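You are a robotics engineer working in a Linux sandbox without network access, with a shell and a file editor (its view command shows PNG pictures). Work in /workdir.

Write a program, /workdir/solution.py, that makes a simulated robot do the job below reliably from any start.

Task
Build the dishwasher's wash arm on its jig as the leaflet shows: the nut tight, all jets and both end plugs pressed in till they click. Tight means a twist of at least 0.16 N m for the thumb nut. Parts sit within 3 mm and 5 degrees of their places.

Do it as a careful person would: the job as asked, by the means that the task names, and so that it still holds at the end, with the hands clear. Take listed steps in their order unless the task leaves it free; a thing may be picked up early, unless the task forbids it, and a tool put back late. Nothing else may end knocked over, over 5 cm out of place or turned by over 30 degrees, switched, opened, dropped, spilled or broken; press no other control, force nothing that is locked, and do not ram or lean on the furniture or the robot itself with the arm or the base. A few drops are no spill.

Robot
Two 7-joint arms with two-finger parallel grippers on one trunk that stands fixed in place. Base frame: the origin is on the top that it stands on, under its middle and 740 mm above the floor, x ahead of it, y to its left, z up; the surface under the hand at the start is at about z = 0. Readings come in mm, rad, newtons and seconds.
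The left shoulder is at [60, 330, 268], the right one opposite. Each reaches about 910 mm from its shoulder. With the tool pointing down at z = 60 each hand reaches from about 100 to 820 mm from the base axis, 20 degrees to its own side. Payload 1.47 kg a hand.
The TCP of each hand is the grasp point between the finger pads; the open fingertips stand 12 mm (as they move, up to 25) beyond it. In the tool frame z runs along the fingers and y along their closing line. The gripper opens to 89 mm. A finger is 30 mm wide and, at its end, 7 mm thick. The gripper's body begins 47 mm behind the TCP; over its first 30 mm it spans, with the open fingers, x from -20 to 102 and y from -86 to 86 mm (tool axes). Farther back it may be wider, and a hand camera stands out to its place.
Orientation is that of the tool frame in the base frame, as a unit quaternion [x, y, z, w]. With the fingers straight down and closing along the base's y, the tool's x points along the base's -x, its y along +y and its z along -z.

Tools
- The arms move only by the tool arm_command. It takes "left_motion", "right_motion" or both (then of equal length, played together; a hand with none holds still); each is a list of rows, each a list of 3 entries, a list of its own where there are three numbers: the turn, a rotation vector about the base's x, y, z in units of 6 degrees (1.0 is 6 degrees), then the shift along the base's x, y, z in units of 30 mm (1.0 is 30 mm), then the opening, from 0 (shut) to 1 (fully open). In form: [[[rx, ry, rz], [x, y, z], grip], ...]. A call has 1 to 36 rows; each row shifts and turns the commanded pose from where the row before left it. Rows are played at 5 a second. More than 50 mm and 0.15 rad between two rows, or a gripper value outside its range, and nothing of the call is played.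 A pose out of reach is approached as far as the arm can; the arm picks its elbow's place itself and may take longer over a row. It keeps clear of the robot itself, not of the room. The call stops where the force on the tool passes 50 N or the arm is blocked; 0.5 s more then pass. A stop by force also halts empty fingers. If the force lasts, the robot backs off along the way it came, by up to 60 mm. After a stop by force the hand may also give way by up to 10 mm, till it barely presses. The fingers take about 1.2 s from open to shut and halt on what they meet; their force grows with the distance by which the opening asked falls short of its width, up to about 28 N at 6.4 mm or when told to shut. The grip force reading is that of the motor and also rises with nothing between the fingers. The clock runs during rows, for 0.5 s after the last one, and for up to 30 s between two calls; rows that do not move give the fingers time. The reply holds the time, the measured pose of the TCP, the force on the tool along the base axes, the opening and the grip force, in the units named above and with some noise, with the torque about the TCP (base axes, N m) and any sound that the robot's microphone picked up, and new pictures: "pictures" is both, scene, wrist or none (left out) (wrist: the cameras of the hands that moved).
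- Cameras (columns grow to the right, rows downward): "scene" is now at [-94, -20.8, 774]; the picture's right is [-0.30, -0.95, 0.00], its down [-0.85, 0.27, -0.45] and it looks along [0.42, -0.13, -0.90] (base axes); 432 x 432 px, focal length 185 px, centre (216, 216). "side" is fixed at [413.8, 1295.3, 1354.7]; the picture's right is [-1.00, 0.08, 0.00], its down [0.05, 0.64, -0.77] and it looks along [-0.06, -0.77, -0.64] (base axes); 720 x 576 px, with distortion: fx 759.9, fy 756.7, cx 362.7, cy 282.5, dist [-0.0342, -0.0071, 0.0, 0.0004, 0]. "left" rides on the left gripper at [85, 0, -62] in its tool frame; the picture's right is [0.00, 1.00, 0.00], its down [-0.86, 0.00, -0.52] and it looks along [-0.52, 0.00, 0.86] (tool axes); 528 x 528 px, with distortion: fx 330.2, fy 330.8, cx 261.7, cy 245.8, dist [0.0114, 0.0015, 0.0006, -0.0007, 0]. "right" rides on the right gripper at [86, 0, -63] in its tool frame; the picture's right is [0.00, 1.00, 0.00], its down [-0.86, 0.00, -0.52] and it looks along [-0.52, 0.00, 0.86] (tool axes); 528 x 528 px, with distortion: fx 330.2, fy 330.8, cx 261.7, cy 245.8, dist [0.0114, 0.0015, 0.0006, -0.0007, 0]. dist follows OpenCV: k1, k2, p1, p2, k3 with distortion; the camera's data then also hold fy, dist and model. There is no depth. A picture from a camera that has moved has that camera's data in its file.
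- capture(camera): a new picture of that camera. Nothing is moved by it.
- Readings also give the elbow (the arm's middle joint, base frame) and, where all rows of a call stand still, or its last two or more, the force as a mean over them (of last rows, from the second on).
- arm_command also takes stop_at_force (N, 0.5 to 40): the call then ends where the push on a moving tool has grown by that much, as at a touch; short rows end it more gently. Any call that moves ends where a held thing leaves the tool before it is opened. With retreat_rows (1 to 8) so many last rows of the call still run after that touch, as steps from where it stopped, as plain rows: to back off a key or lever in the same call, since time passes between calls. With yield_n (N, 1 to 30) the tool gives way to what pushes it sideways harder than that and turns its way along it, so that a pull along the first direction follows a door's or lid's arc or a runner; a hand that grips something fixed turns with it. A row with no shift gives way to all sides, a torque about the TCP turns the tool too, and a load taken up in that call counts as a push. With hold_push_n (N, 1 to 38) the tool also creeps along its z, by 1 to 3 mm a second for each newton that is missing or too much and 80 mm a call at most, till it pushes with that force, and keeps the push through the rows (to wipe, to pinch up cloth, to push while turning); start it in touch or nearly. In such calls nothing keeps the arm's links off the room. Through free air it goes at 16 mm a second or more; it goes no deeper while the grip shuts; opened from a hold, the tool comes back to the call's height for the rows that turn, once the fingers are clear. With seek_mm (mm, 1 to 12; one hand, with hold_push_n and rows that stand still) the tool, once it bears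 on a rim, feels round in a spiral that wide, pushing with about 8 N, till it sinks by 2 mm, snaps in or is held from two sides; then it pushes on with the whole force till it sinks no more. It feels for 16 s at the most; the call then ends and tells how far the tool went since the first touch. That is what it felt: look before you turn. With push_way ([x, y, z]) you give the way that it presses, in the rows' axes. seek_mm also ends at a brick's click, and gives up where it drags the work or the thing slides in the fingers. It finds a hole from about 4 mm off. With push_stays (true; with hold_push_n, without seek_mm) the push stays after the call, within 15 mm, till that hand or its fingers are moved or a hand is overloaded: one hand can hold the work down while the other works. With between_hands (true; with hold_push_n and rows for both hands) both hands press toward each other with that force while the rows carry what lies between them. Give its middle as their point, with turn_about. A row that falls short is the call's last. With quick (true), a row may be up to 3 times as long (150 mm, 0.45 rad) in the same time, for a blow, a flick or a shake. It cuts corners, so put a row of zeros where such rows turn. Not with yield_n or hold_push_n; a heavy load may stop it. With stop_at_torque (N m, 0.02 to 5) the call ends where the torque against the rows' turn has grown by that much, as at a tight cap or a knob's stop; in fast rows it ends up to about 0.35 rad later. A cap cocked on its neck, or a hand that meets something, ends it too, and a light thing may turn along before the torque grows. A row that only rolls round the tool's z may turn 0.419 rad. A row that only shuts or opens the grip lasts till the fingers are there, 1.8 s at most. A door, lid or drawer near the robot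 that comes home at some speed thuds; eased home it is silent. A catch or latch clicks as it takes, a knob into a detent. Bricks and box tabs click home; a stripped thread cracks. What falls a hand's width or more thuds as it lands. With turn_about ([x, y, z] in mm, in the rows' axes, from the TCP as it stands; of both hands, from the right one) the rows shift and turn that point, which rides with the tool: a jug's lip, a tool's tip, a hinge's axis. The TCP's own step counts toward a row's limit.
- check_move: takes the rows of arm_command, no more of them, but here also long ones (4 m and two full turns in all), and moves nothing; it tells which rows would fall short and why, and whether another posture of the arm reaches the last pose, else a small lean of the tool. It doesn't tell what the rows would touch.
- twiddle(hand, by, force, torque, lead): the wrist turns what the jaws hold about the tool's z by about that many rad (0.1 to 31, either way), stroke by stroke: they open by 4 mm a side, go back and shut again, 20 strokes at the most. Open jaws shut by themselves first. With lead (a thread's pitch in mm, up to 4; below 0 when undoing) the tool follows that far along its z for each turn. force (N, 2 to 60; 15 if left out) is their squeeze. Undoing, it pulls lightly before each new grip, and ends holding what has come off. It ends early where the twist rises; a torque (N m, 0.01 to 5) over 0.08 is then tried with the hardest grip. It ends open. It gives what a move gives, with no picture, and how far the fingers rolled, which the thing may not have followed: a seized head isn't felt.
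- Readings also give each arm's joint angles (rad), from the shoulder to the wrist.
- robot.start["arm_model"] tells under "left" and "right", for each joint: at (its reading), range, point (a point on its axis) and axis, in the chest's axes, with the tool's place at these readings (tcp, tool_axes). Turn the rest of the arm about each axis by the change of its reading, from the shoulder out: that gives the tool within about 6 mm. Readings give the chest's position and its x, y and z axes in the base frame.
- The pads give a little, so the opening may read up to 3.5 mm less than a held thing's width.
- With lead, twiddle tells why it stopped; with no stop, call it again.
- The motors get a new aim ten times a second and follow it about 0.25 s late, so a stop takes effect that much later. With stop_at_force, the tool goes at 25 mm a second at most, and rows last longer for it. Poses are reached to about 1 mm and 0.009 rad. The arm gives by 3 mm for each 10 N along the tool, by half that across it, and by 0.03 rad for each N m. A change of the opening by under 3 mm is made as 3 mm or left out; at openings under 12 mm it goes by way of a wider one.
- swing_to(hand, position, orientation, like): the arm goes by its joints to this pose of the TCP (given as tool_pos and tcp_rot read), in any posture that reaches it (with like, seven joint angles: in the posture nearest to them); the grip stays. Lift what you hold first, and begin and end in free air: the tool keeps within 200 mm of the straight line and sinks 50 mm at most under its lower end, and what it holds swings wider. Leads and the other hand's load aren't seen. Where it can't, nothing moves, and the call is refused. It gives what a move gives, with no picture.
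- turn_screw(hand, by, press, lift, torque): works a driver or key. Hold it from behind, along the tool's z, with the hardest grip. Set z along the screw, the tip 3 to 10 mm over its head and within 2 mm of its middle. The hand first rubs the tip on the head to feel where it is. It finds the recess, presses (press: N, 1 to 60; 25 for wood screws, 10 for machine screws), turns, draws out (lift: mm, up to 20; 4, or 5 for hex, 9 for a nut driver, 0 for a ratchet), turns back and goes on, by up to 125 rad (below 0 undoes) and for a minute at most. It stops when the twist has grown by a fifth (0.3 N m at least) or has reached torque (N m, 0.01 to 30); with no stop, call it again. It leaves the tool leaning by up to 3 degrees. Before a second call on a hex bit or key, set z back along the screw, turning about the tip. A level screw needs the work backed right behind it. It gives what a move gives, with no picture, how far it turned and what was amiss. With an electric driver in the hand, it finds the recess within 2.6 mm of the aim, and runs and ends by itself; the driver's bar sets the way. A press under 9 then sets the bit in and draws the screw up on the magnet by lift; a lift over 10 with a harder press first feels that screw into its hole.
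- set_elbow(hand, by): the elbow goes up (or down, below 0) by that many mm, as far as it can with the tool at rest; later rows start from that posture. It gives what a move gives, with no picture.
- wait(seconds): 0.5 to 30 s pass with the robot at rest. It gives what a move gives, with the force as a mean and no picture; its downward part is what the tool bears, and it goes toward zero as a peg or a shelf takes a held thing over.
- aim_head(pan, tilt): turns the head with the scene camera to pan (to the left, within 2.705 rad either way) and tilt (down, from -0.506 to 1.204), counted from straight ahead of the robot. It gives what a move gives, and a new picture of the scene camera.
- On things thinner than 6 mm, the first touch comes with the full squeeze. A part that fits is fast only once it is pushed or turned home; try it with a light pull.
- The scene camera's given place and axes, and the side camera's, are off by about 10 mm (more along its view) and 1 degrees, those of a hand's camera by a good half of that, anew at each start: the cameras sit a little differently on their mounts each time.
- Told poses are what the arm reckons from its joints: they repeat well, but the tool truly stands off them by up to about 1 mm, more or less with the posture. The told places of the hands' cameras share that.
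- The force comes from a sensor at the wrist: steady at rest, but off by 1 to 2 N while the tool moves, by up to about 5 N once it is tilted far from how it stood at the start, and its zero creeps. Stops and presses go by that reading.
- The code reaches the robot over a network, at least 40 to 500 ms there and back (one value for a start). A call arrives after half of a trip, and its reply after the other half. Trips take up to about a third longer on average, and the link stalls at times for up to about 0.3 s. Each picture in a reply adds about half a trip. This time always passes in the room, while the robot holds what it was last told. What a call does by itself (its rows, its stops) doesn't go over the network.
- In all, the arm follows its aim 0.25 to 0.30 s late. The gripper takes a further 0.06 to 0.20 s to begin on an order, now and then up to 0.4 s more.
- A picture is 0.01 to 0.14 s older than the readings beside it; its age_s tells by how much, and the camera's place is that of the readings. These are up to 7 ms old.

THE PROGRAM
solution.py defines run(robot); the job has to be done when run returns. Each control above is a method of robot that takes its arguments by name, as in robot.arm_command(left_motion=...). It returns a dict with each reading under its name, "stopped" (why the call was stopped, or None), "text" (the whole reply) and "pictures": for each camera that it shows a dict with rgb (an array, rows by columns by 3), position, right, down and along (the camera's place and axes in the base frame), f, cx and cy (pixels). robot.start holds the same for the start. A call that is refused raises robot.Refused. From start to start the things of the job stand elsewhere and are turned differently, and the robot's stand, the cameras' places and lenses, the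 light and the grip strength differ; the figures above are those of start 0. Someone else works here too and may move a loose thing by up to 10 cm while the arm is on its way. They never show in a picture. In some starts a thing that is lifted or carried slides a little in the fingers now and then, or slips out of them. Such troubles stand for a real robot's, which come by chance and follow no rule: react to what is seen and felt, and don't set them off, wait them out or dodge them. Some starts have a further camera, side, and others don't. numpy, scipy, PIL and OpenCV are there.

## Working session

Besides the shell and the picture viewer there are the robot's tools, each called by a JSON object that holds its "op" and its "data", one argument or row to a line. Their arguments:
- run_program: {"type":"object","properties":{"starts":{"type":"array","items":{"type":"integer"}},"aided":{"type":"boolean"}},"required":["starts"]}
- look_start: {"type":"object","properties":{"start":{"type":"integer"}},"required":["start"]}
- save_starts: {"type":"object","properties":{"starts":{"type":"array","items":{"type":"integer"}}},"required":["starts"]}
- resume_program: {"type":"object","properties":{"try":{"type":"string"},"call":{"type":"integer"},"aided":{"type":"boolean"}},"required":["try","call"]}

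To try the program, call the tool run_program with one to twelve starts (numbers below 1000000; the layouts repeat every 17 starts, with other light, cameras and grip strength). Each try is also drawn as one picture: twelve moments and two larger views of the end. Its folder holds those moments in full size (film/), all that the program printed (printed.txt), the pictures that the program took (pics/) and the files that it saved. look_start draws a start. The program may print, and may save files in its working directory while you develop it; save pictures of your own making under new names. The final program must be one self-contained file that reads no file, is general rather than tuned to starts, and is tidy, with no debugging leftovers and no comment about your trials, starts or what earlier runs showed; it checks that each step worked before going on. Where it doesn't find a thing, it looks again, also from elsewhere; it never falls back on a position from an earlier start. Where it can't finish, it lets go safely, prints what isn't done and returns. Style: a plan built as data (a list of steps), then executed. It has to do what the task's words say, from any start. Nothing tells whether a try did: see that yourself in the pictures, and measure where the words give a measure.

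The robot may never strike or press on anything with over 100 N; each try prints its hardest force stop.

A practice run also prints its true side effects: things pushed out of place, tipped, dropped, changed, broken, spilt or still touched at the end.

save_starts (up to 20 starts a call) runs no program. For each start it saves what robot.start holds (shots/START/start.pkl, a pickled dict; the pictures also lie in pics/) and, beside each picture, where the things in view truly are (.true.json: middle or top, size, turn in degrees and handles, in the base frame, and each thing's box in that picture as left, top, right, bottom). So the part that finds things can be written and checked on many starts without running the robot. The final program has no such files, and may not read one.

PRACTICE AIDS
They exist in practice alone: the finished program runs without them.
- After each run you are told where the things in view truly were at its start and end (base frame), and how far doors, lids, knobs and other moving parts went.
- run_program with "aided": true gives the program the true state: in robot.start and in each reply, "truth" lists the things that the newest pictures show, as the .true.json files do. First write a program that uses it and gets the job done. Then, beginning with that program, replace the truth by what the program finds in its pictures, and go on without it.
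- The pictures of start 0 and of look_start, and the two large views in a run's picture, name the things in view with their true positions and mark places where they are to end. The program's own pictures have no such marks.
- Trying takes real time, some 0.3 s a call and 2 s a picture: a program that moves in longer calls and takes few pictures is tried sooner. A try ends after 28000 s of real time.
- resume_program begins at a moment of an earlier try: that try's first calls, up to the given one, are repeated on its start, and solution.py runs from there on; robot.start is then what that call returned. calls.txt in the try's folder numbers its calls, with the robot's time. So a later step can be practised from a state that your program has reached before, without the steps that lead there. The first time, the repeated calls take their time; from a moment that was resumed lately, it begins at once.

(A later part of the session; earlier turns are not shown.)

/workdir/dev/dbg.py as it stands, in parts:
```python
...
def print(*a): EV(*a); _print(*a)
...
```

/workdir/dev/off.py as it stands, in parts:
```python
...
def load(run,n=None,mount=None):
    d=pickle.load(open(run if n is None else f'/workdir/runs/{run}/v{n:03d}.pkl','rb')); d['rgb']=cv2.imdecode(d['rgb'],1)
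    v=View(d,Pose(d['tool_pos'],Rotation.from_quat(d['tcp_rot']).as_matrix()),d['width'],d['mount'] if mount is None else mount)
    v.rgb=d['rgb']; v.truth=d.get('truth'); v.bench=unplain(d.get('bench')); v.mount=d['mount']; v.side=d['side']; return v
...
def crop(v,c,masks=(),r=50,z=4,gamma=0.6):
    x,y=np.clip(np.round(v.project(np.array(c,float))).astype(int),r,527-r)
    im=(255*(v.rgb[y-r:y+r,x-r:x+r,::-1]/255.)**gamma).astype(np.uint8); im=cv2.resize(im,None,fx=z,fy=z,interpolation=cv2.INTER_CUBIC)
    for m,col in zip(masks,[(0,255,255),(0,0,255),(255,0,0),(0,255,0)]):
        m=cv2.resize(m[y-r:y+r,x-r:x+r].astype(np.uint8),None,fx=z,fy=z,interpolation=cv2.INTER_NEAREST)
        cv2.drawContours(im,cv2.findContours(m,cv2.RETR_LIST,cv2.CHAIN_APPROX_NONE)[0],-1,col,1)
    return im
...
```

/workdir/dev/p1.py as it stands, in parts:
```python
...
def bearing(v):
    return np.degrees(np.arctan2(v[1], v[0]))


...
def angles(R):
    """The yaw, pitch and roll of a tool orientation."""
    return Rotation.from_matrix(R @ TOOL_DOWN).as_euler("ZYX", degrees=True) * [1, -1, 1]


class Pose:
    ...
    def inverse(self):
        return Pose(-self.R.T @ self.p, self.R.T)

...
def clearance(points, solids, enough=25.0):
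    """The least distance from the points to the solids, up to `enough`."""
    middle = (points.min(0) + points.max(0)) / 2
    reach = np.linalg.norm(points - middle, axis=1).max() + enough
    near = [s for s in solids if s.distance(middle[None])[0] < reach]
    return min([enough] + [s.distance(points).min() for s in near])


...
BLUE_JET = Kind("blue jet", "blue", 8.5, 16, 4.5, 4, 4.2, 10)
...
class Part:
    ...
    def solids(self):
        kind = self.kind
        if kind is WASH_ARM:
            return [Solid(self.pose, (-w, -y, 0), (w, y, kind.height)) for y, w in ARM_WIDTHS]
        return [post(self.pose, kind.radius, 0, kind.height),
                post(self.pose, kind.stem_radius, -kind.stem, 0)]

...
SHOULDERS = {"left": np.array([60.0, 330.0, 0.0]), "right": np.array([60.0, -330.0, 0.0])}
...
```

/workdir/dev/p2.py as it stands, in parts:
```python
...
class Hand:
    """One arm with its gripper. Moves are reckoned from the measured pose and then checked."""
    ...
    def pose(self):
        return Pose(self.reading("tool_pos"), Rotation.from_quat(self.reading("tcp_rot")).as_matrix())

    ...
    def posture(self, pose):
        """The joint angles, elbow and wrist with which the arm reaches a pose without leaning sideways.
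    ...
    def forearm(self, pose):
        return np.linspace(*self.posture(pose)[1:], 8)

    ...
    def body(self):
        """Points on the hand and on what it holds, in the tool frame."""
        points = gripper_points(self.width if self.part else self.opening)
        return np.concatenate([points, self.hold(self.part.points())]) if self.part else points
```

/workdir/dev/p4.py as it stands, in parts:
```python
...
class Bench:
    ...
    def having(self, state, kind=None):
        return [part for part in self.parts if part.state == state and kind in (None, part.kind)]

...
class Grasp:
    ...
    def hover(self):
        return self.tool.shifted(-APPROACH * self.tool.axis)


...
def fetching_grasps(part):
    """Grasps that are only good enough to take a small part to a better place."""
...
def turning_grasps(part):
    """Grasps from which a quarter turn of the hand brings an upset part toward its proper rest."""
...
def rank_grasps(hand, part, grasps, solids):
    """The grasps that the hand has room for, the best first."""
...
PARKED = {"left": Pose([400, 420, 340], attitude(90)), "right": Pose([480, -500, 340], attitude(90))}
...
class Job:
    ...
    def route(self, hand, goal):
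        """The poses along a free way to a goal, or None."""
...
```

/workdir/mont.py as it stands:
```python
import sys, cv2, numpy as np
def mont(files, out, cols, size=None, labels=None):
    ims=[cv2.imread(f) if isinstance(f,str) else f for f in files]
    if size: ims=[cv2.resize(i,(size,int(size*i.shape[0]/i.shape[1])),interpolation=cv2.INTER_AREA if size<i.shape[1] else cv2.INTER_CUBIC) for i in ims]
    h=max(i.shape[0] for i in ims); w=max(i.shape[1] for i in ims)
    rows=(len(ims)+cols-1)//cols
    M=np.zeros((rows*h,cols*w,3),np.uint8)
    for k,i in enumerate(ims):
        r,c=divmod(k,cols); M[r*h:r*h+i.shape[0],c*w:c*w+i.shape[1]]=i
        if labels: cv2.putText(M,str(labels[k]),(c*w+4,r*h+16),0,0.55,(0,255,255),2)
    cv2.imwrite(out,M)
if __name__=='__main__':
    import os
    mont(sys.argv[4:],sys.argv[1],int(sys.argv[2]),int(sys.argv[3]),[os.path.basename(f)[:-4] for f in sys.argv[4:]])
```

```bash
cd /workdir && sed -n 400,800p dev/p4.py; cat dev/dbg.py dev/inj.py dev/off.py
```

```text
    # Handling parts

    def grip(self, hand, part, grasps):
        """Closes the fingers on a part. Returns False if none of the grasps can be reached."""
        refused = []
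        for grasp in rank_grasps(hand, part, grasps, self.bench.solids(part)):
            if len(refused) < 25 and all(grasp.tool.error_to(other)[1] > 10 for other in refused):
                hand.opening = grasp.opening
                poses = self.route(hand, grasp.hover)
                if poses and hand.can_follow(poses + [grasp.tool]):
                    break
                refused.append(grasp.tool)
        else:
            return False
        part.failed_grasps.append(grasp.tool.R)
        self.must_travel(hand, grasp.hover)
        tool = self.check_place(hand, part) * grasp.tool
        distance, swing = tool.error_to(grasp.tool)
        grasp.tool, shift = tool, max(distance / 5, swing / 7)
        if shift > 3 or (shift > 1 and not any(rank_grasps(hand, part, [grasp], self.bench.solids(part)))):
            raise Trouble(f"the {part.kind.name} has moved")
        hand.go(tool.shifted(-28 * tool.axis), within=0.8)
        blocked = hand.feel(tool.p - hand.pose.p, 6) and hand.pose.error_to(tool)[0] > 3
        if not blocked:
            hand.jaws(0)
        if blocked or not grasp.widths[0] - 3 < hand.width < grasp.widths[1] + 3:
            hand.jaws(grasp.opening)
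            hand.go(grasp.hover)
            raise Trouble(f"the fingers missed the {part.kind.name}")
        part.failed_grasps.clear()
        hand.part, hand.hold = part, Pose(hand.pose.p, tool.R).inverse() * part.pose
        hand.hold.p[1] -= hand.hold(part.kind.middle)[1]
        return True

    def lift(self, hand):
        bottom = hand.part.pose(hand.part.points())[:, 2].min()
        on_jig = hand.part.middle[2] > COLLAR_TOP
        self.draw_back(hand, SPINDLE_TOP + 12 if on_jig else max(CARRY_HEIGHT, bottom + 30))

    def release(self, hand):
        """Opens the fingers and draws back. Returns the part that was held."""
        part = hand.part_with("loose")
        hand.jaws(hand.width + 12)
        self.draw_back(hand, max(part.middle[2] + 45, 70))
        return part

    def set_down(self, hand, spot, R):
        """Puts the held part on the work top, with the tool turned to R. Returns whether it could."""
        middle, lowest = R @ hand.hold(hand.part.kind.middle), (hand.body() @ R.T)[:, 2].min()
        goal = Pose([*(spot - middle)[:2], -lowest], R)
        if awkwardness(hand, goal) > 40 or not self.travel(hand, goal.shifted(25 * UP)):
            return False
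        hand.feel(-29 * UP, 3, 3)
        part = self.release(hand)
        part.pose = part.pose.shifted(-part.pose(part.points())[:, 2].min() * UP)
        return True

    def put_aside(self, hand, user):
        """Puts the held part where the hand `user` can go on with it, or else in any open place."""
        part, held = hand.part, hand.pose * hand.hold
        solids = self.bench.solids(part) + self.bench.assembly()
        spots = [spot for spot in self.bench.free_spots(part) if np.linalg.norm((spot - part.middle)[:2]) > 30]
        if part.kind is WASH_ARM:
            spots = [self.bench.jig([x, 0, 0]) for x in (-110, -90, -140)]

        def swings(spot):
            if part.lying:
                outward = bearing(spot - user.shoulder) - bearing(held.axis)
                return sorted((wrap(outward + twist) for twist in (95, 265, 0)), key=abs)
            if part.kind is WASH_ARM:
                return [wrap(2 * (bearing(self.bench.jig.R[:, 0]) - bearing(held.R[:, 0]))) / 2]
            return 0, 90, -90

        def handy(spot, swing):
            trial = Part(part.kind, Pose(spot, turn(swing * UP) @ held.R))
            trial.pose.p += spot - trial.middle
            trial.pose.p[2] -= trial.pose(part.points())[:, 2].min()
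            grasp = next(rank_grasps(user, trial, useful_grasps(trial), solids), None)
            return grasp and awkwardness(user, grasp.tool) < 40

        places = [(spot, swing) for spot in spots for swing in swings(spot)]
        for spot, swing in itertools.chain(itertools.islice((p for p in places if handy(*p)), 40), places[:120]):
            if self.set_down(hand, spot, turn(swing * UP) @ hand.pose.R):
                return
        raise Trouble(f"there is no place to put the {part.kind.name}")

    def move_aside(self, hand, part, user):
        """Takes a part to a better place. Returns False if it cannot be reached."""
        if part.kind is WASH_ARM or not self.grip(hand, part, fetching_grasps(part)):
            return False
        self.lift(hand)
        self.put_aside(hand, user)
        return True

    def turn_over(self, hand):
        """Gives the held part a quarter turn and puts it down."""
        self.draw_back(hand, 70)
        yaw = angles(hand.pose.R)[0]
        places = itertools.product(self.bench.free_spots(hand.part)[:40], (0, 45, -45, 90, -90))
        if not any(self.set_down(hand, spot, attitude(yaw + swing, TURN_TO)) for spot, swing in places):
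            raise Trouble(f"there is no room to turn the {hand.part.kind.name} over")

    def take(self, hand, kind):
        """Picks up a part of one kind, ready for fitting; it rights or frees one first if need be."""
        for _ in range(8):
            parts = sorted(self.bench.having("loose", kind), key=lambda part: (
                not part.upset, round(part.pose.p[2] / 5), np.linalg.norm(part.pose.p - self.bench.jig.p)))
            for part in parts:
                if self.grip(hand, part, useful_grasps(part)):
                    if not part.upset:
                        return self.lift(hand)
                    self.turn_over(hand)
                    break
                if (part.upset or part is parts[-1]) and self.move_aside(hand, part, hand):
                    break
            else:
                self.free_up(hand, parts[0])
        raise Trouble(f"no {kind.name} could be picked up")

    def free_up(self, hand, part):
        """Moves a neighbour out of a part's way, or has the other hand bring the part."""
        for neighbour in self.bench.having("loose"):
            if 0 < np.linalg.norm(neighbour.middle - part.middle) < 45 and self.move_aside(hand, neighbour, hand):
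                return
        helper = self.other(hand)
        self.park(hand)
        if not helper.mount.any():
            self.calibrate(helper, [])
        brought = self.move_aside(helper, part, hand)
        self.park(helper)
        if not brought:
            raise Trouble(f"the {part.kind.name} is out of reach")

    def tool_for(self, hand, seat, swings):
        """The best tool pose that puts the held part on a seat, turned by one of the swings."""
        body, solids = gripper_points(hand.width + 12), self.bench.solids(hand.part)

        def cost(tool):
            return (awkwardness(hand, tool) - 5 * clearance(tool(body), solids, 8)
                    + abs(wrap(angles(tool.R)[0] - 90)) / 15)

        return min((seat * Pose(R=turn(swing * UP)) * hand.hold.inverse() for swing in swings), key=cost)

    def onto_spindle(self, hand, seat, rest):
        """Lowers the held part over the spindle until it is `rest` above its seat."""
        tool = self.tool_for(hand, seat, range(0, 360, 180 if hand.part.kind is WASH_ARM else 15))
        above = tool.shifted((SPINDLE_TOP + 9 - seat.p[2]) * UP)
        self.must_travel(hand, above.shifted(4 * UP))
        hand.go(above, within=0.6)
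        for radius in (3, 4, 6, None):
            hand.feel((tool.p[2] + rest - 5 - hand.pose.p[2]) * UP, 4, 3)
            gap = hand.pose.p[2] - tool.p[2] - rest
            if gap < 1.5 or (gap < 5 and radius != 3):
                return
            if radius:
                hand.seek(-UP, 8, radius)
        hand.go(above)
        raise Trouble(f"the {hand.part.kind.name} did not go onto the spindle")

    def insert(self, hand, seat):
        """Dabs the held part's stem round its hole until it enters, and presses. Returns whether it clicked."""
        kind, way = hand.part.kind, -seat.axis
        if kind is PLUG:
            R = attitude(bearing(way) + (0 if hand.hold.axis[0] > 0 else 180))
            tool = Pose(seat.p - R @ hand.hold.p, R)
        else:
            tool = self.tool_for(hand, seat, range(0, 360, 15))
        clear, rim = tool.shifted(-(kind.stem + (28 if kind is PLUG else 13)) * way), kind.stem - 4
        self.must_travel(hand, clear)
        for across, along in PROBES:
            aim = tool.shifted(across * tool.R[:, 1] + along * np.cross(way, tool.R[:, 1]))
            hand.go(aim.shifted(-(rim + 9) * way), within=0.6)
            hand.feel(aim.p - 2 * way - hand.pose.p, 5, 2)
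            gap = hand.press(aim, way, rim)
            if hand.clicked or (gap < rim and np.linalg.norm(np.cross(hand.pose.p - aim.p, way)) < 4):
                self.release(hand).pose = seat
                return hand.clicked
            hand.shift(-(max(rim - gap, 0) + 6) * way)
            if gap < rim:
                break
            rim = max(rim, gap - 4)
        hand.go(clear)
        raise Trouble(f"the {kind.name} did not go into its hole")

    def press_with_fingertips(self, hand, part, seat):
        """Presses a part that is in its hole. Returns whether it clicked, or stays home when pressed again."""
        way, sideways = -seat.axis, part.kind is PLUG
        R = attitude(bearing(way) if sideways else 90)
        contact = [-15, 0, fingertip(0) - 8] if sideways else [0, 0, fingertip(0)]
        tool = Pose(seat(part.kind.height * UP) - R @ contact, R)
        hand.jaws(0)
        self.must_travel(hand, tool.shifted(-25 * way))
        touched = hand.feel(tool.p + 4 * way - hand.pose.p, 5, 3)
        if touched and hand.press(tool, way) < 1.5:
            part.pressed_home += 1
        hand.go(tool.shifted(-25 * way))
        return hand.clicked or part.pressed_home >= 3

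    def locate_all(self, hand, kind):
        for part in self.bench.having("lost", kind):
            self.search(hand, part)

    def recover(self, hand):
        """Brings a hand back to empty and clear after some trouble."""
        if hand.part:
            self.lift(hand)
            self.put_aside(hand, hand)
        hand.jaws(max(hand.width, 40))
        self.draw_back(hand, 110)

    # The steps of the plan

    def unfold(self, _):
        """Draws the hands in level from the sides of the room, then raises them."""
        for hand in self.hands.values():
            x, y, z = hand.pose.p
            hand.go(Pose([max(x, 330), np.clip(y, -500, 500), z], hand.pose.R))
            hand.go(hand.pose.at_height(max(z, 340)))

    def survey(self, hand):
        """Finds the wash arm, the leaflet, the jig and the small parts that lie about."""
        bench, views, pose, leaflet = self.bench, [], None, None
        for poses in (OVERVIEW, MORE_OVERVIEW):
            if not (pose and leaflet):
                views += self.views(hand, poses)
                pose, _ = max((find_wash_arm(view, 0.0) for view in views), key=lambda found: len(found[1]),
                              default=(None, {}))
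                leaflet = pose and find_leaflet(views, pose)
        if not (pose and leaflet):
            raise Trouble("the wash arm or its leaflet is not to be seen")
        bench.note(bench.arm, pose)
        bench.leaflet = leaflet_solids(leaflet)
        views = self.calibrate(hand, views)
        bench.leaflet = leaflet_solids(find_leaflet(views, pose) or leaflet)
        jig = find_jig(views, bench.arm.pose.p)
        if jig is None:
            raise Trouble("the jig is not to be seen")
        bench.jig = jig.at_height(0)
        bench.jig_solids, bench.wall = jig_solids(bench.jig), [wall_solid(bench.jig)]
        for kind in (RING, NUT, PLUG):
            found = find_parts(bench.scans(views, kind), bench.levels)
            for part, (match, pose) in zip(bench.having("lost", kind), found):
                if match > GOOD_MATCH + 0.1:
                    bench.note(part, pose)
        bench.note_clutter(views)

    def clear_way(self, hand):
        """Moves the parts that could not be picked up once the wash arm is on the jig."""
        for kind in (RING, NUT, PLUG):
            self.locate_all(hand, kind)
        for part in self.bench.having("loose"):
            user = self.other(hand) if part.kind is PLUG else hand
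            solids = self.bench.solids(part) + self.bench.assembly()
            if part.kind in (RING, NUT, PLUG) and not part.upset:
                if not next(rank_grasps(user, part, fitting_grasps(part), solids), None):
                    self.move_aside(hand, part, user)

    def stack(self, hand, kind, level):
        """Puts a ring or the wash arm onto the spindle."""
        seat = self.bench.jig.shifted(level * UP)
        self.locate_all(hand, kind)
        part = next((p for p in self.bench.having("loose", kind) if p.is_at(seat, 2.5, 2)), None)
        if part is None:
            self.take(hand, kind)
            self.onto_spindle(hand, seat, 0)
            part = self.release(hand)
            part.pose = Pose(seat.p, part.pose.R if kind is WASH_ARM else seat.R)
            self.draw_back(hand, level + 75)
            self.check_place(hand, part)
            if not part.is_at(seat, 2.5, 2):
                raise Trouble(f"the {kind.name} does not sit in its place")
        part.state = "fitted"

    def screw_on(self, hand, kind, level):
        """Starts the nut on the thread and turns it until it is tight."""
        seat = self.bench.jig.shifted(level * UP)
        self.locate_all(hand, kind)
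        nut, = self.bench.having("loose", kind)
        if not nut.is_at(seat, 4, 10):
            self.take(hand, kind)
            self.onto_spindle(hand, seat, 8.5)
        elif not self.grip(hand, nut, fitting_grasps(nut)):
            raise Trouble("the nut on the spindle cannot be reached")
        hand.part_with("loose")
        tight = any(hand.order("twiddle", hand=hand.side, by=31, force=20, torque=NUT_TWIST,
                               lead=NUT_PITCH)["stopped"] for _ in range(4))
        tight = tight and "torque asked" in hand.readings["stopped"]
        hand.opening, nut.pose = hand.width, seat
        self.draw_back(hand, level + 75)
        self.check_place(hand, nut)
        if not (tight and nut.is_at(seat, 2.5, 2)):
            raise Trouble("the nut is not tight")
        nut.state = "fitted"

    def measure_wash_arm(self, hand):
        self.calibrate(hand, [])

    def find_jets(self, hand):
        """Finds the jets and the tray that they stand in, beyond an end of the jig."""
        bench, jets = self.bench, []
        for offset in ((0, -290), (0, -400), (-150, -250), (150, -330), (0, 290)):
            views = self.two_views(hand, bench.jig([*offset, TRAY_TOP]), 250)
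            for kind in (BLUE_JET, ORANGE_JET) if views else ():
                found = find_parts(bench.scans(views, kind), lambda _: [TRAY_TOP])
                for part, (match, pose) in zip(bench.having("lost", kind), found):
                    if match > GOOD_MATCH:
                        bench.note(part, pose)
                        jets.append(bench.jig.inverse()(pose.p))
            if jets:
                low, high = np.min(jets, 0) - TRAY_RIM, np.max(jets, 0) + TRAY_RIM
                bench.tray = [Solid(bench.jig, (*low[:2], 0), (*high[:2], TRAY_TOP))]
                bench.clutter = [solid for solid in bench.clutter if clearance(solid.hull, bench.tray) > 15]
                return
        raise Trouble("the jets are not to be seen")

    def press_in(self, hand, kind, y):
        """Presses a jet into a hole on top of the wash arm, or a plug into one of its ends."""
        seat = self.bench.seat(kind, y)
        self.locate_all(hand, kind)
        part = next((p for p in self.bench.having("loose", kind) if p.is_at(seat, 5, 10)), None)
        clicked = False
        if part is None:
            self.take(hand, kind)
            part = hand.part
            clicked = self.insert(hand, seat)
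        if not clicked and not self.press_with_fingertips(hand, part, seat):
            part.state = "lost"
            raise Trouble(f"the {kind.name} did not click in")
        part.pose, part.state = seat, "fitted"

    # Carrying out the plan

    def perform(self, step):
        """Carries out a step, trying again after trouble. Returns whether it is done."""
        hand = self.hands[step.side]
        for attempt in range(step.tries):
            try:
                if attempt:
                    self.recover(hand)
                if step.action is not Job.unfold:
                    self.park(self.other(hand))
                step.action(self, hand, *step.details)
                return True
            except MISHAPS as trouble:
                print(f"{step.name}: {trouble}")
                if isinstance(trouble, DeadEnd):
                    break
        return False

    def finish(self):
        """Puts down whatever is held and takes the hands clear."""
        for hand in self.hands.values():
            with suppress(*MISHAPS):
                if hand.part:
                    self.recover(hand)
            with suppress(*MISHAPS):
                self.park(hand)


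@dataclass
class Step:
    name: str
    side: str
    action: object
    details: tuple = ()
    tries: int = 15


PLAN = [
    Step("raise the hands", "left", Job.unfold, tries=2),
    Step("look over the work top", "left", Job.survey, tries=3),
    Step("clear the way for the wash arm", "left", Job.clear_way),
    Step("lower ring", "left", Job.stack, (RING, COLLAR_TOP)),
    Step("wash arm", "left", Job.stack, (WASH_ARM, ARM_SEAT)),
    Step("upper ring", "left", Job.stack, (RING, ARM_TOP)),
    Step("thumb nut", "left", Job.screw_on, (NUT, NUT_SEAT)),
    Step("measure the wash arm's holes", "right", Job.measure_wash_arm, tries=3),
    Step("find the jets", "right", Job.find_jets, tries=2),
    *(Step(f"blue jet at {y} mm", "right", Job.press_in, (BLUE_JET, y)) for y in (112, 77, 42, -42, -77, -112)),
    *(Step(f"orange jet at {y} mm", "right", Job.press_in, (ORANGE_JET, y)) for y in (152, -152)),
    *(Step(f"end plug at {y:.0f} mm", "right", Job.press_in, (PLUG, y)) for y in (ARM_END, -ARM_END)),
]


def run(robot):
    job = Job(robot, [step.details[0] for step in PLAN if step.details])
    left_over = list(itertools.dropwhile(job.perform, PLAN))
    job.finish()
    print("Not done: " + ", ".join(step.name for step in left_over) if left_over else "The wash arm is built.")


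# ---- development wrapper
import pickle, traceback, time, re
np.set_printoptions(precision=1,suppress=True,linewidth=200)
_log=None
def LOG(*a):
    global _log
    _log=_log or open('log.txt','w')
    _print(*a,file=_log,flush=True)
def EV(*a): LOG('!!',*a)
import builtins; _print=builtins.print
def print(*a): EV(*a); _print(*a)
class Spy:
    def __init__(s,robot): s._r=robot; s.start=robot.start; s.Refused=robot.Refused; s._n=0; s.truth=None
    def __getattr__(s,name):
        def f(**k):
            try: r=getattr(s._r,name)(**k)
            except s.Refused as e: EV('refused',name,e); raise
            s._n+=1
            side='left' if 'left_motion' in k or k.get('hand')=='left' else 'right'
            opts=' '.join(f'{a}={b}' for a,b in k.items() if 'motion' not in a and a not in('position','orientation','like','hand','push_way'))
            extra=[re.sub(r'; the commanded pose.*','',l) for l in r['text'].split('\n') if not l.startswith(('time_s','left_','right_','chest','head')) and 'joints allow' not in l]
            if name=='capture': s.truth=r.get('truth'); s.pic=r['pictures'][k['camera']]
            if 'time_s' in r and name!='capture':
                g=lambda n:np.array(r[side+'_'+n])
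                LOG(f"#{s._n} {r['time_s']:.1f} {side[0]} {name[:5]} n{len(k.get(side+'_motion',[]))} {opts} p{g('tool_pos')} a{angles(Rotation.from_quat(g('tcp_rot')).as_matrix())} F{g('contact_force')} w{g('gripper_width')} j{g('joint angles')} e{g('elbow').round()}",*extra)
            elif name=='check_move':
                if 'short' in r['text']: LOG(f'#{s._n} check',r['text'][:200])
            else: LOG(f'#{s._n}',name,opts)
            return r
        return f
def _wrap(cls,name,after=None,before=None):
    old=getattr(cls,name)
    def new(self,*a,**k):
        if before: before(self,*a,**k)
        r=old(self,*a,**k)
        if after: after(self,r,*a,**k)
        return r
    setattr(cls,name,new)
_J=[]
_wrap(Job,'__init__',lambda job,*a:_J.append(job))
def _plain(o):
    if isinstance(o,Kind): return ('Kind',o.name)
    if isinstance(o,(Pose,Solid,Part,Bench)): return (type(o).__name__,{k:_plain(v) for k,v in o.__dict__.items() if k!='arm'})
    if isinstance(o,list): return [_plain(v) for v in o]
    return o
def _saved(hand,view):
    spy=hand.robot; rec=dict(spy.pic); rec.update(tool_pos=hand.reading('tool_pos'),tcp_rot=hand.reading('tcp_rot'),truth=spy.truth,width=hand.width,side=hand.side,mount=hand.mount,bench=_plain(_J[0].bench))
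    rec['rgb']=cv2.imencode('.png',rec['rgb'])[1]; pickle.dump(rec,open(f'v{spy._n:03d}.pkl','wb'))
_wrap(Hand,'look',_saved)
def _err(spy,kind,pose):
    c=pose(kind.middle); T=[t for t in spy.truth or [] if t['name']==kind.name]
    if not T: return ''
    t=min(T,key=lambda t:np.linalg.norm(c-t['centre'])); return f"err{c-t['centre']} tilt{t.get('tilt')} yaw{t.get('yaw')}"
def _sighted(job,pose,hand,part,views,near,reach):
    LOG('sight',part.kind.name,None if pose is None else f'{pose.p} ax{pose.axis} d{pose.p-near.p} '+_err(hand.robot,part.kind,pose))
_wrap(Job,'sight',_sighted)
_fp=find_parts
def find_parts(*a,**k):
    r=_fp(*a,**k); LOG('found',a[0][0].kind.name,len(a[0]),*[f'{m:.2f}{p.p}' for m,p in r]); return r
_adj=adjust
def adjust(s,*a):
    r=_adj(s,*a); LOG('adjust',[len(x[1]) for x in s],r[0].p,round(bearing(r[0].R[:,0]),2),np.array2string(r[1],precision=2),round(r[2],2)); return r
_wrap(Job,'perform',before=lambda job,step:LOG('==',step.name,'cpu',round(time.process_time())))
def _bench(job,r,hand):
    b=job.bench; LOG('jig',b.jig.p,round(bearing(b.jig.R[:,0]),2),'clutter',[(s.local.inverse().p[:2],round(s.radius)) for s in b.clutter])
_wrap(Job,'note_clutter' if 0 else 'survey',_bench)
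for _s in PLAN:
    if _s.action.__name__=='survey': _s.action=Job.survey
_run=run
def run(robot):
    try: _run(Spy(robot))
    except Exception: print(traceback.format_exc()[-600:])

# ---- practice only: the fingers let go of a part on purpose, to exercise the recovery
CHANCE={'blue jet':0.3,'orange jet':0.4}
MOST=3
exec(globals().get('INJ',''))
_st={'rng':None,'drops':0,'in':None}
_grip=Job.grip
def _g(job,hand,part,grasps):
    ok=_grip(job,hand,part,grasps)
    _st['rng']=_st['rng'] or np.random.default_rng(int(hand.robot.start['pictures']['scene']['rgb'].sum())+SEED)
    _st['in']=None
    if ok: LOG('gripped',part.kind.name,'upset' if part.upset else '',part.pose.p,'ax',part.pose.axis,'tool',angles(hand.pose.R),'w',hand.width)
    if ok and not part.upset and _st['drops']<MOST and _st['rng'].random()<CHANCE.get(part.kind.name,0) and part.middle[2]<40:
        _st['in']=int(_st['rng'].integers(1,13))
    return ok
Job.grip=_g
_play=Hand.play
def _p(hand,rows,**o):
    if hand.part and _st['in'] is not None and not o and hand.opening==0:
        if _st['in']<len(rows):
            k=_st['in']; _st['in']=None; _st['drops']+=1
            _play(hand,rows[:k]); w=hand.width
            hand.jaws(w+10); hand.jaws(0); EV('INJECTED drop of',hand.part.kind.name,'at',hand.pose.p)
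            raise Trouble(f"the {hand.part_with('lost').kind.name} slipped out")
        _st['in']=max(1,_st['in']-len(rows))
    return _play(hand,rows,**o)
Hand.play=_p
SEED=2
import sys,pickle,glob,time,os
sys.path.insert(0,'/workdir'); sys.path.insert(0,'/workdir/dev')
for f in ('p1','p2','p3','p4'): exec(compile(open(f'/workdir/dev/{f}.py').read(),f,'exec'))
from mont import mont
np.set_printoptions(precision=2,suppress=True,linewidth=170)
KINDS={k.name:k for k in (RING,NUT,PLUG,BLUE_JET,ORANGE_JET,WASH_ARM)}
def unplain(o):
    if isinstance(o,tuple) and len(o)==2 and isinstance(o[0],str):
        if o[0]=='Kind': return KINDS[o[1]]
        x=object.__new__(globals()[o[0]]); x.__dict__.update({k:unplain(v) for k,v in o[1].items()})
        if o[0]=='Bench': x.arm=next(p for p in x.parts if p.kind is WASH_ARM)
        return x
    return [unplain(v) for v in o] if isinstance(o,list) else o
def load(run,n=None,mount=None):
    d=pickle.load(open(run if n is None else f'/workdir/runs/{run}/v{n:03d}.pkl','rb')); d['rgb']=cv2.imdecode(d['rgb'],1)
    v=View(d,Pose(d['tool_pos'],Rotation.from_quat(d['tcp_rot']).as_matrix()),d['width'],d['mount'] if mount is None else mount)
    v.rgb=d['rgb']; v.truth=d.get('truth'); v.bench=unplain(d.get('bench')); v.mount=d['mount']; v.side=d['side']; return v
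def show(v,masks=(),gamma=0.7):
    im=(255*(v.rgb[:,:,::-1]/255.)**gamma).astype(np.uint8).copy()
    for m,c in zip(masks,[(0,255,255),(0,0,255),(0,255,0),(255,0,255),(255,255,0)]*9):
        cv2.drawContours(im,cv2.findContours(m.astype(np.uint8),cv2.RETR_LIST,cv2.CHAIN_APPROX_NONE)[0],-1,c,1)
    return im
def crop(v,c,masks=(),r=50,z=4,gamma=0.6):
    x,y=np.clip(np.round(v.project(np.array(c,float))).astype(int),r,527-r)
    im=(255*(v.rgb[y-r:y+r,x-r:x+r,::-1]/255.)**gamma).astype(np.uint8); im=cv2.resize(im,None,fx=z,fy=z,interpolation=cv2.INTER_CUBIC)
    for m,col in zip(masks,[(0,255,255),(0,0,255),(255,0,0),(0,255,0)]):
        m=cv2.resize(m[y-r:y+r,x-r:x+r].astype(np.uint8),None,fx=z,fy=z,interpolation=cv2.INTER_NEAREST)
        cv2.drawContours(im,cv2.findContours(m,cv2.RETR_LIST,cv2.CHAIN_APPROX_NONE)[0],-1,col,1)
    return im
def true_pose(t):
    k=KINDS[t['name']]; c=np.array(t['centre'],float)
    R=turn_onto(UP,-heading(t['yaw']+90)) if k is PLUG else np.eye(3)
    return Pose(c-R@k.middle,R)
```

```bash
cd /workdir && ls runs | tail -30; ls runs/020* | head -20; cat lc.sh lg.sh; cat dev/t10.py; cat dev/t9.py
```

```text
016_start33
016_start34
016_start35
016_start36
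017_start27
017_start29
017_start34
017_start35
017_start36
017_start37
017_start38
017_start39
018_start35
018_start39
018_start40
018_start41
018_start42
018_start43
019_start39
019_start41
019_start44
019_start45
019_start46
019_start47
020_start44
020_start46
020_start47
020_start48
020_start49
020_start50
runs/020_start44:
calls.txt
film
film.png
log.txt
pics
printed.txt
solution.py
v007.pkl
v010.pkl
v014.pkl
v017.pkl
v021.pkl
v025.pkl
v029.pkl
v033.pkl
v036.pkl
v041.pkl
v053.pkl
v058.pkl
#!/bin/sh
# lc.sh RUN PATTERN N [width] -> N lines of the log from the pattern on, condensed
grep -m1 -A$3 "$2" runs/$1/log.txt | sed 's/ j\[[^]]*\]//; s/ e\[[^]]*\]//; s/stopped in row/S/; s/(\(right\|left\) hand): the force on the tool changed by as much as was asked//; s/ arm_c//; s/hardest.*so far: [0-9]*//; s/stop_at_force/saf/; s/  */ /g' | cut -c1-${4:-150}
#!/bin/sh
# lg.sh run  -> non-call lines
grep -v '^#' runs/$1/log.txt | sed 's/array//g' | cut -c1-${2:-170}
exec(open('/workdir/dev/off.py').read())
ims=[]
for f in sys.argv[1:]:
    v=load(f'/workdir/runs/{f}.pkl'); b=v.bench
    t=min([t for t in v.truth if 'jet' in t['name'] and abs(t['centre'][2]-19)>1.5 and abs(t['centre'][2]-66)>1.5],key=lambda t:np.linalg.norm(v.project(np.array(t['centre'],float))-260)); k=KINDS[t['name']]; c=np.array(t['centre'],float)
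    mine=[p for p in b.parts if p.kind is k and p.state=='loose' and np.linalg.norm(p.middle-c)<18]
    sc=b.scans([v],k,*mine)[0]; print(f,t['tilt'],t['yaw'],c); seen=set()
    for pose,h in sc.guesses(b.levels):
        if np.linalg.norm(pose.p-c)<30:
            p,cr=refine([sc],pose); print('  ',pose.axis,'m %.2f -> %.2f crisp %.2f noz %.2f'%(sc.match(pose)[0],sc.match(p)[0],cr,sc.nozzle(p)),p(k.middle)-c)
            if stance(p)==0 and stance(p) not in seen: seen.add(stance(p)); ims.append(crop(v,c,[sc.mask,sc.silhouette(p)],int(sc.size(c)*2.4),5))
mont(ims,"v/a.png",4,280)
exec(open('/workdir/dev/off.py').read())
from multiprocessing import Pool
def one(f):
    v=load(f); out=[]
    for t in v.truth or []:
        k=KINDS.get(t['name'])
        if k not in (BLUE_JET,ORANGE_JET) or not v.bench.tray: continue
        c=np.array(t['centre'],float)
        if abs(c[2]-19)<1.5 and t['tilt']<5 and clearance(c[None],v.bench.tray)<6 or abs(c[2]-66)<1.5 and t['tilt']<5: continue
        px=v.project(c)
        if not v.shows(px[None],v.paint(v.gripper,22))[0] or px.min()<40 or px.max()>488 or np.linalg.norm(c-v.camera.p)>330: continue
        b=v.bench; mine=[p for p in b.parts if p.kind is k and p.state=='loose' and np.linalg.norm(p.middle-c)<18]
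        res=[(m,p) for m,p in find_parts(b.scans([v],k,*mine),b.levels) if np.linalg.norm(p(k.middle)-c)<25]
        if not res: out.append((f,t['tilt'],None,0,0)); continue
        m,p=res[0]; out.append((f,t['tilt'],round(np.degrees(np.arccos(np.clip(p.axis[2],-1,1)))),round(m,2),round(np.linalg.norm(p(k.middle)-c),1)))
    return out
fs=sorted(glob.glob('/workdir/runs/'+sys.argv[1]+'/v*.pkl'))
with Pool(8) as P: R=sum(P.map(one,fs),[])
bad=[r for r in R if r[2] is None or abs(r[1]-r[2])>40 or r[4]>4]
print(len(R),'views; bad',len(bad),'median err',np.median([r[4] for r in R]))
for r in bad[:int(sys.argv[2])]: print(r[0][14:],*r[1:])
```

```bash
cd /workdir && for s in 44 46 47; do echo "== $s"; grep -n -m8 "orange jet is not where\|sight orange" runs/020_start$s/log.txt | cut -c1-150 | tail -4; done; grep -n -B3 -m2 "orange jet is not where" runs/020_start44/log.txt runs/020_start46/log.txt runs/020_start47/log.txt | cut -c1-200
```

```text
== 44
525:!! orange jet at 152 mm: the orange jet is not where it was
539:sight orange jet [ 327.5 -466.2   16. ] ax[0. 0. 1.] d[  0.1   2.5 -16. ] err[ -0.5   2.8 -10. ] tilt0 yaw-74.0
549:sight orange jet [ 327.3 -468.8   32. ] ax[ 0. -0. -1.] d[-0.2 -2.6 16. ] err[-0.7  0.2  0. ] tilt0 yaw-74.0
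557:sight orange jet [ 333.6 -466.4   16. ] ax[0. 0. 1.] d[  6.3   2.4 -16. ] err[  5.6   2.6 -10. ] tilt0 yaw-74.0
== 46
383:!! orange jet at 152 mm: the orange jet is not where it was
393:sight orange jet [ 370.9 -516.2   16. ] ax[0. 0. 1.] d[  0.4   1.7 -16. ] err[ -0.1   2.8 -10. ] tilt0 yaw-90.0
400:sight orange jet [ 370.4 -517.9   32. ] ax[ 0. -0. -1.] d[-0.5 -1.6 16. ] err[-0.6  1.1  0. ] tilt0 yaw-90.0
407:sight orange jet [ 376.9 -516.7   16. ] ax[0. 0. 1.] d[  6.4   1.2 -16. ] err[  5.9   2.3 -10. ] tilt0 yaw-90.0
== 47
436:!! orange jet at 152 mm: the orange jet is not where it was
447:sight orange jet [ 320.6 -461.1   16. ] ax[0. 0. 1.] d[  0.    0.6 -16. ] err[ -0.4   4.9 -10. ] tilt0 yaw-90.0
458:sight orange jet [ 320.7 -462.    32. ] ax[ 0. -0. -1.] d[ 0.  -0.9 16. ] err[-0.3  4.  -0. ] tilt0 yaw-90.0
466:sight orange jet [ 327.1 -463.8   16. ] ax[0. 0. 1.] d[  6.4  -1.8 -16. ] err[  6.1   2.2 -10. ] tilt0 yaw-90.0
runs/020_start44/log.txt-522-#515 capture camera=right
runs/020_start44/log.txt-523-found orange jet 1 0.88[ 333.7 -466.5   16. ]
runs/020_start44/log.txt-524-sight orange jet [ 333.7 -466.5   16. ] ax[0. 0. 1.] d[  6.3   2.2 -16. ] err[  5.7   2.5 -10. ] tilt0 yaw-74.0
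runs/020_start44/log.txt:525:!! orange jet at 152 mm: the orange jet is not where it was
--
runs/020_start44/log.txt-555-#547 capture camera=right
runs/020_start44/log.txt-556-found orange jet 1 0.89[ 333.6 -466.4   16. ]
runs/020_start44/log.txt-557-sight orange jet [ 333.6 -466.4   16. ] ax[0. 0. 1.] d[  6.3   2.4 -16. ] err[  5.6   2.6 -10. ] tilt0 yaw-74.0
runs/020_start44/log.txt:558:!! orange jet at 152 mm: the orange jet is not where it was
--
runs/020_start46/log.txt-380-#372 capture camera=right
runs/020_start46/log.txt-381-found orange jet 1 0.89[ 376.8 -516.8   16. ]
runs/020_start46/log.txt-382-sight orange jet [ 376.8 -516.8   16. ] ax[0. 0. 1.] d[  6.3   1.1 -16. ] err[  5.8   2.2 -10. ] tilt0 yaw-90.0
runs/020_start46/log.txt:383:!! orange jet at 152 mm: the orange jet is not where it was
--
runs/020_start46/log.txt-405-#396 capture camera=right
runs/020_start46/log.txt-406-found orange jet 1 0.89[ 376.9 -516.7   16. ]
runs/020_start46/log.txt-407-sight orange jet [ 376.9 -516.7   16. ] ax[0. 0. 1.] d[  6.4   1.2 -16. ] err[  5.9   2.3 -10. ] tilt0 yaw-90.0
runs/020_start46/log.txt:408:!! orange jet at 152 mm: the orange jet is not where it was
--
runs/020_start47/log.txt-433-#427 capture camera=right
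runs/020_start47/log.txt-434-found orange jet 1 0.85[ 327.4 -463.8   16. ]
runs/020_start47/log.txt-435-sight orange jet [ 327.4 -463.8   16. ] ax[0. 0. 1.] d[  6.8  -2.1 -16. ] err[  6.4   2.2 -10. ] tilt0 yaw-90.0
runs/020_start47/log.txt:436:!! orange jet at 152 mm: the orange jet is not where it was
--
runs/020_start47/log.txt-464-#457 capture camera=right
runs/020_start47/log.txt-465-found orange jet 1 0.84[ 327.1 -463.8   16. ]
runs/020_start47/log.txt-466-sight orange jet [ 327.1 -463.8   16. ] ax[0. 0. 1.] d[  6.4  -1.8 -16. ] err[  6.1   2.2 -10. ] tilt0 yaw-90.0
runs/020_start47/log.txt:467:!! orange jet at 152 mm: the orange jet is not where it was
```

```bash
cd /workdir && cat > dev/t13.py <<'E'
exec(open('/workdir/dev/off.py').read())
ims=[]
for f in sys.argv[1:]:
    v=load(f'/workdir/runs/{f}.pkl'); b=v.bench
    for t in v.truth:
        if 'orange' in t['name'] and abs(t['centre'][2]-19)>1.5 and abs(t['centre'][2]-66)>1.5:
            print(f,t); ims.append(crop(v,t['centre'],[],50,4))
mont(ims,"v/a.png",3,400)
E
ls runs/020_start44/v5[0-5]*; python3 dev/t13.py 020_start44/v515 020_start44/v547 020_start46/v372 020_start47/v427 $(ls runs/020_start44/v53*.pkl | sed 's/runs\///; s/.pkl//' | head -2); grep -n "INJECTED\|slipped" runs/020_start4[467]/log.txt
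```

```text
runs/020_start44/v506.pkl
runs/020_start44/v515.pkl
runs/020_start44/v528.pkl
runs/020_start44/v531.pkl
runs/020_start44/v538.pkl
runs/020_start44/v547.pkl
020_start44/v515 {'name': 'orange jet', 'centre': [328.0, -469.0, 29.0], 'size': [21.0, 21.0, 26.0], 'yaw': -74.0, 'tilt': 0, 'foot_top_z': [16.0, 42.0]}
020_start44/v547 {'name': 'orange jet', 'centre': [328.0, -469.0, 29.0], 'size': [21.0, 21.0, 26.0], 'yaw': -74.0, 'tilt': 0, 'foot_top_z': [16.0, 42.0]}
020_start46/v372 {'name': 'orange jet', 'centre': [371.0, -519.0, 29.0], 'size': [21.0, 21.0, 26.0], 'yaw': -90.0, 'tilt': 0, 'foot_top_z': [16.0, 42.0]}
020_start47/v427 {'name': 'orange jet', 'centre': [321.0, -466.0, 29.0], 'size': [21.0, 21.0, 26.0], 'yaw': -90.0, 'tilt': 0, 'foot_top_z': [16.0, 42.0]}
020_start44/v531 {'name': 'orange jet', 'centre': [328.0, -469.0, 29.0], 'size': [21.0, 21.0, 26.0], 'yaw': -74.0, 'tilt': 0, 'foot_top_z': [16.0, 42.0]}
020_start44/v538 {'name': 'orange jet', 'centre': [328.0, -469.0, 29.0], 'size': [21.0, 21.0, 26.0], 'yaw': -74.0, 'tilt': 0, 'foot_top_z': [16.0, 42.0]}
runs/020_start44/log.txt:98:!! wash arm: the wash arm slipped out
runs/020_start44/log.txt:227:!! INJECTED drop of blue jet at [ 335.8 -467.8  115.9]
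runs/020_start44/log.txt:228:!! blue jet at 112 mm: the blue jet slipped out
runs/020_start44/log.txt:256:!! INJECTED drop of blue jet at [ 336.  -466.5   83.2]
runs/020_start44/log.txt:257:!! blue jet at 112 mm: the blue jet slipped out
runs/020_start44/log.txt:500:!! orange jet at 152 mm: the orange jet slipped out
runs/020_start46/log.txt:145:!! thumb nut: the thumb nut slipped out
runs/020_start46/log.txt:361:!! INJECTED drop of orange jet at [ 371.3 -516.6   82.6]
runs/020_start46/log.txt:362:!! orange jet at 152 mm: the orange jet slipped out
runs/020_start47/log.txt:174:!! INJECTED drop of blue jet at [ 336.5 -465.5   82. ]
runs/020_start47/log.txt:175:!! blue jet at 112 mm: the blue jet slipped out
runs/020_start47/log.txt:304:!! INJECTED drop of blue jet at [ 406.2 -476.1   82.8]
runs/020_start47/log.txt:305:!! blue jet at -77 mm: the blue jet slipped out
runs/020_start47/log.txt:409:!! INJECTED drop of orange jet at [ 320.6 -465.6   83.1]
runs/020_start47/log.txt:410:!! orange jet at 152 mm: the orange jet slipped out
```

View /workdir/v/a.png

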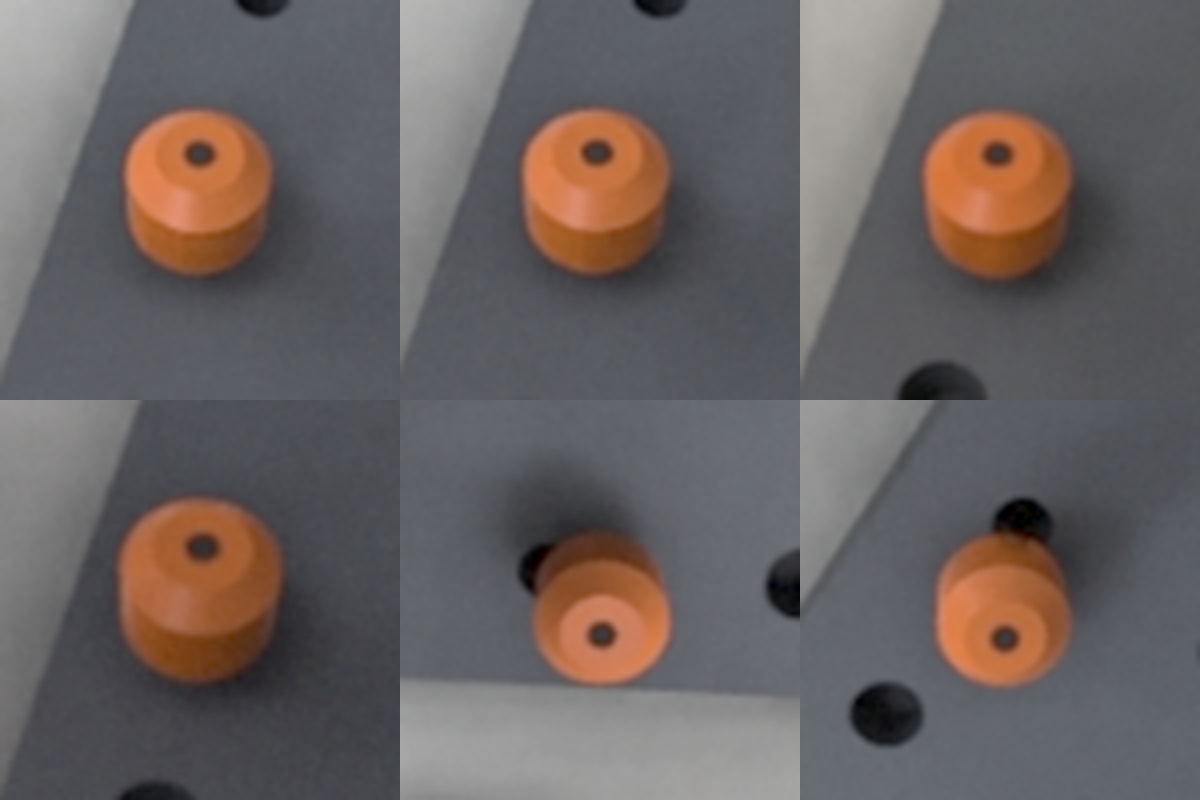

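```bash
cd /workdir && ./lg.sh 020_start50 150 | grep -v "^found\|^adjust" | sed -n '22,75p'; ls runs/020_start50/film
```

```text
== find the jets cpu 11
== blue jet at 112 mm cpu 14
sight blue jet [ 337.8 -468.6   16. ] ax[0. 0. 1.] d[-0.3 -0.1  0. ] err[ 0.8 -0.6  0. ] tilt0 yaw-90.0
gripped blue jet  [ 337.8 -468.6   16. ] ax [0. 0. 1.] tool [-179.9    0.2    0.1] w 17.3
== blue jet at 77 mm cpu 16
sight blue jet [ 382.2 -468.2   16. ] ax[0. 0. 1.] d[-0.   0.5 -0. ] err[ 1.2 -0.2  0. ] tilt0 yaw-90.0
gripped blue jet  [ 382.2 -468.2   16. ] ax [0. 0. 1.] tool [90.  -0.2  0. ] w 17.3
== blue jet at 42 mm cpu 18
sight blue jet [ 250.3 -468.5   16. ] ax[0. 0. 1.] d[ 0.2 -0.   0. ] err[ 1.3 -0.5  0. ] tilt0 yaw-90.0
gripped blue jet  [ 250.3 -468.5   16. ] ax [0. 0. 1.] tool [0.1 0.3 0.1] w 17.3
!! INJECTED drop of blue jet at [ 405.7 -468.1   82.5]
!! blue jet at 42 mm: the blue jet slipped out
sight blue jet [ 551.5 -469.3    8.5] ax[-1. -0.  0.] d[145.3  -1.3 -47. ] err[ 1.5 -0.3 -0.5] tilt90 yaw-90.0
sight blue jet [ 551.5 -469.3    8.5] ax[-1. -0.  0.] d[ 0. -0.  0.] err[ 1.5 -0.3 -0.5] tilt90 yaw-90.0
sight blue jet [ 338.5 -512.3   16. ] ax[0. 0. 1.] d[0.4 0.4 0. ] err[ 1.5 -0.3  0. ] tilt0 yaw-90.0
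gripped blue jet  [ 338.5 -512.3   16. ] ax [0. 0. 1.] tool [30.   0.1  0.1] w 17.3
== blue jet at -42 mm cpu 22
sight blue jet [ 294.  -512.6   16. ] ax[0. 0. 1.] d[ 0. -0.  0.] err[ 1.  -0.6  0. ] tilt0 yaw-90.0
gripped blue jet  [ 294.  -512.6   16. ] ax [0. 0. 1.] tool [89.9 -0.3  0.2] w 17.3
== blue jet at -77 mm cpu 25
sight blue jet [ 250.1 -512.8   16. ] ax[0. 0. 1.] d[ 0.1 -0.2  0. ] err[ 1.1 -0.8  0. ] tilt0 yaw-90.0
gripped blue jet  [ 250.1 -512.8   16. ] ax [0. 0. 1.] tool [89.8 -0.   0.2] w 17.3
== blue jet at -112 mm cpu 27
!! blue jet at -112 mm: the blue jet is out of reach
!! blue jet at -112 mm: the blue jet is out of reach
!! blue jet at -112 mm: the blue jet is out of reach
!! blue jet at -112 mm: the blue jet is out of reach
!! blue jet at -112 mm: the blue jet is out of reach
!! blue jet at -112 mm: the blue jet is out of reach
!! blue jet at -112 mm: the blue jet is out of reach
!! blue jet at -112 mm: the blue jet is out of reach
!! blue jet at -112 mm: the blue jet is out of reach
!! blue jet at -112 mm: the blue jet is out of reach
!! blue jet at -112 mm: the blue jet is out of reach
!! blue jet at -112 mm: the blue jet is out of reach
!! blue jet at -112 mm: the blue jet is out of reach
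!! blue jet at -112 mm: the blue jet is out of reach
!! blue jet at -112 mm: the blue jet is out of reach
!! Not done: blue jet at -112 mm, orange jet at 152 mm, orange jet at -152 mm, end plug at 190 mm, end plug at -190 mm
00_0s.png
01_28s.png
02_53s.png
03_82s.png
04_104s.png
05_132s.png
06_155s.png
07_247s.png
08_387s.png
09_485s.png
10_602s.png
11_719s.png
```

View /workdir/runs/020_start50/film/11_719s.png

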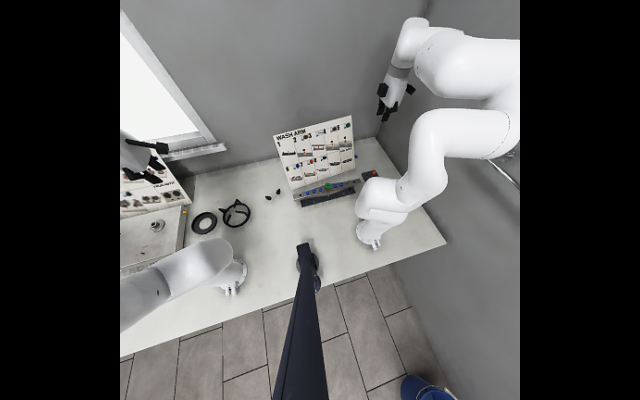

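```bash
cd /workdir && cat > dev/t14.py <<'E'
exec(open('/workdir/dev/off.py').read())
fs=sorted(glob.glob('/workdir/runs/020_start50/v*.pkl')); v=load(fs[-1]); b=v.bench
print(fs[-1],'jig',b.jig.p,'leaflet',b.leaflet[1].local.inverse().p,bearing(b.leaflet[1].local.inverse().R[:,0]),'tray',b.tray[0].middle,b.tray[0].half,'clutter',[(s.local.inverse().p,s.radius) for s in b.clutter])
class R:
    class Refused(Exception): pass
    def check_move(s,**k): return {'text':'ok'}
rd={}
for side in SHOULDERS:
    P=PARKED[side]; rd[side+'_tool_pos']=P.p; rd[side+'_tcp_rot']=Rotation.from_matrix(P.R).as_quat(); rd[side+'_gripper_width']=88
job=object.__new__(Job); job.bench=b; job.hands={s:Hand(R(),s,rd) for s in SHOULDERS}
for s,h in job.hands.items(): rd[s+'_joint angles']=np.radians(h.posture(PARKED[s])[0])*([-1,1,-1,1,-1,1,-1] if s=='left' else 1)
h=job.hands['right']
for p in b.having('loose'): print(p.kind.name,p.pose.p,p.pose.axis)
part=b.having('loose',BLUE_JET)[0]
for name,gs in (('turn',turning_grasps(part)),('fetch',fetching_grasps(part))):
    G=list(rank_grasps(h,part,gs,b.solids(part))); print(name,len(G))
    for g in G[:12]:
        h.opening=g.opening
        print('  ',angles(g.tool.R),g.opening,'fore',clearance(h.forearm(g.hover),b.leaflet,99),clearance(h.forearm(g.tool),b.leaflet,99),'body',clearance(g.hover(h.body()),b.solids()),bool(job.route(h,g.hover)))
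E
python3 dev/t14.py
```

```text
/workdir/runs/020_start50/v306.pkl jig [ 329.89 -199.77    0.  ] leaflet [ 437.03 -216.53    0.  ] 5.8921092941208135 tray [ -14.27 -290.81    8.  ] [90.15 46.25  8.  ] clutter [(array([-108.59,  256.6 ,    0.  ]), 79.35858917236328), (array([344.89, 305.23,   0.  ]), 84.05704498291016), (array([-125.11,  440.23,    0.  ]), 80.0000991821289)]
blue jet [ 551.49 -469.32    8.5 ] [-1.   -0.01  0.  ]
blue jet [ 250.   -512.53   16.  ] [0. 0. 1.]
orange jet [ 382.26 -512.75   16.  ] [0. 0. 1.]
orange jet [ 293.92 -468.4    16.  ] [0. 0. 1.]
end plug [401.16 128.86  10.4 ] [-0.64 -0.77 -0.  ]
end plug [426.1   60.99  10.4 ] [-0.91  0.42  0.  ]
turn 0
fetch 0
```

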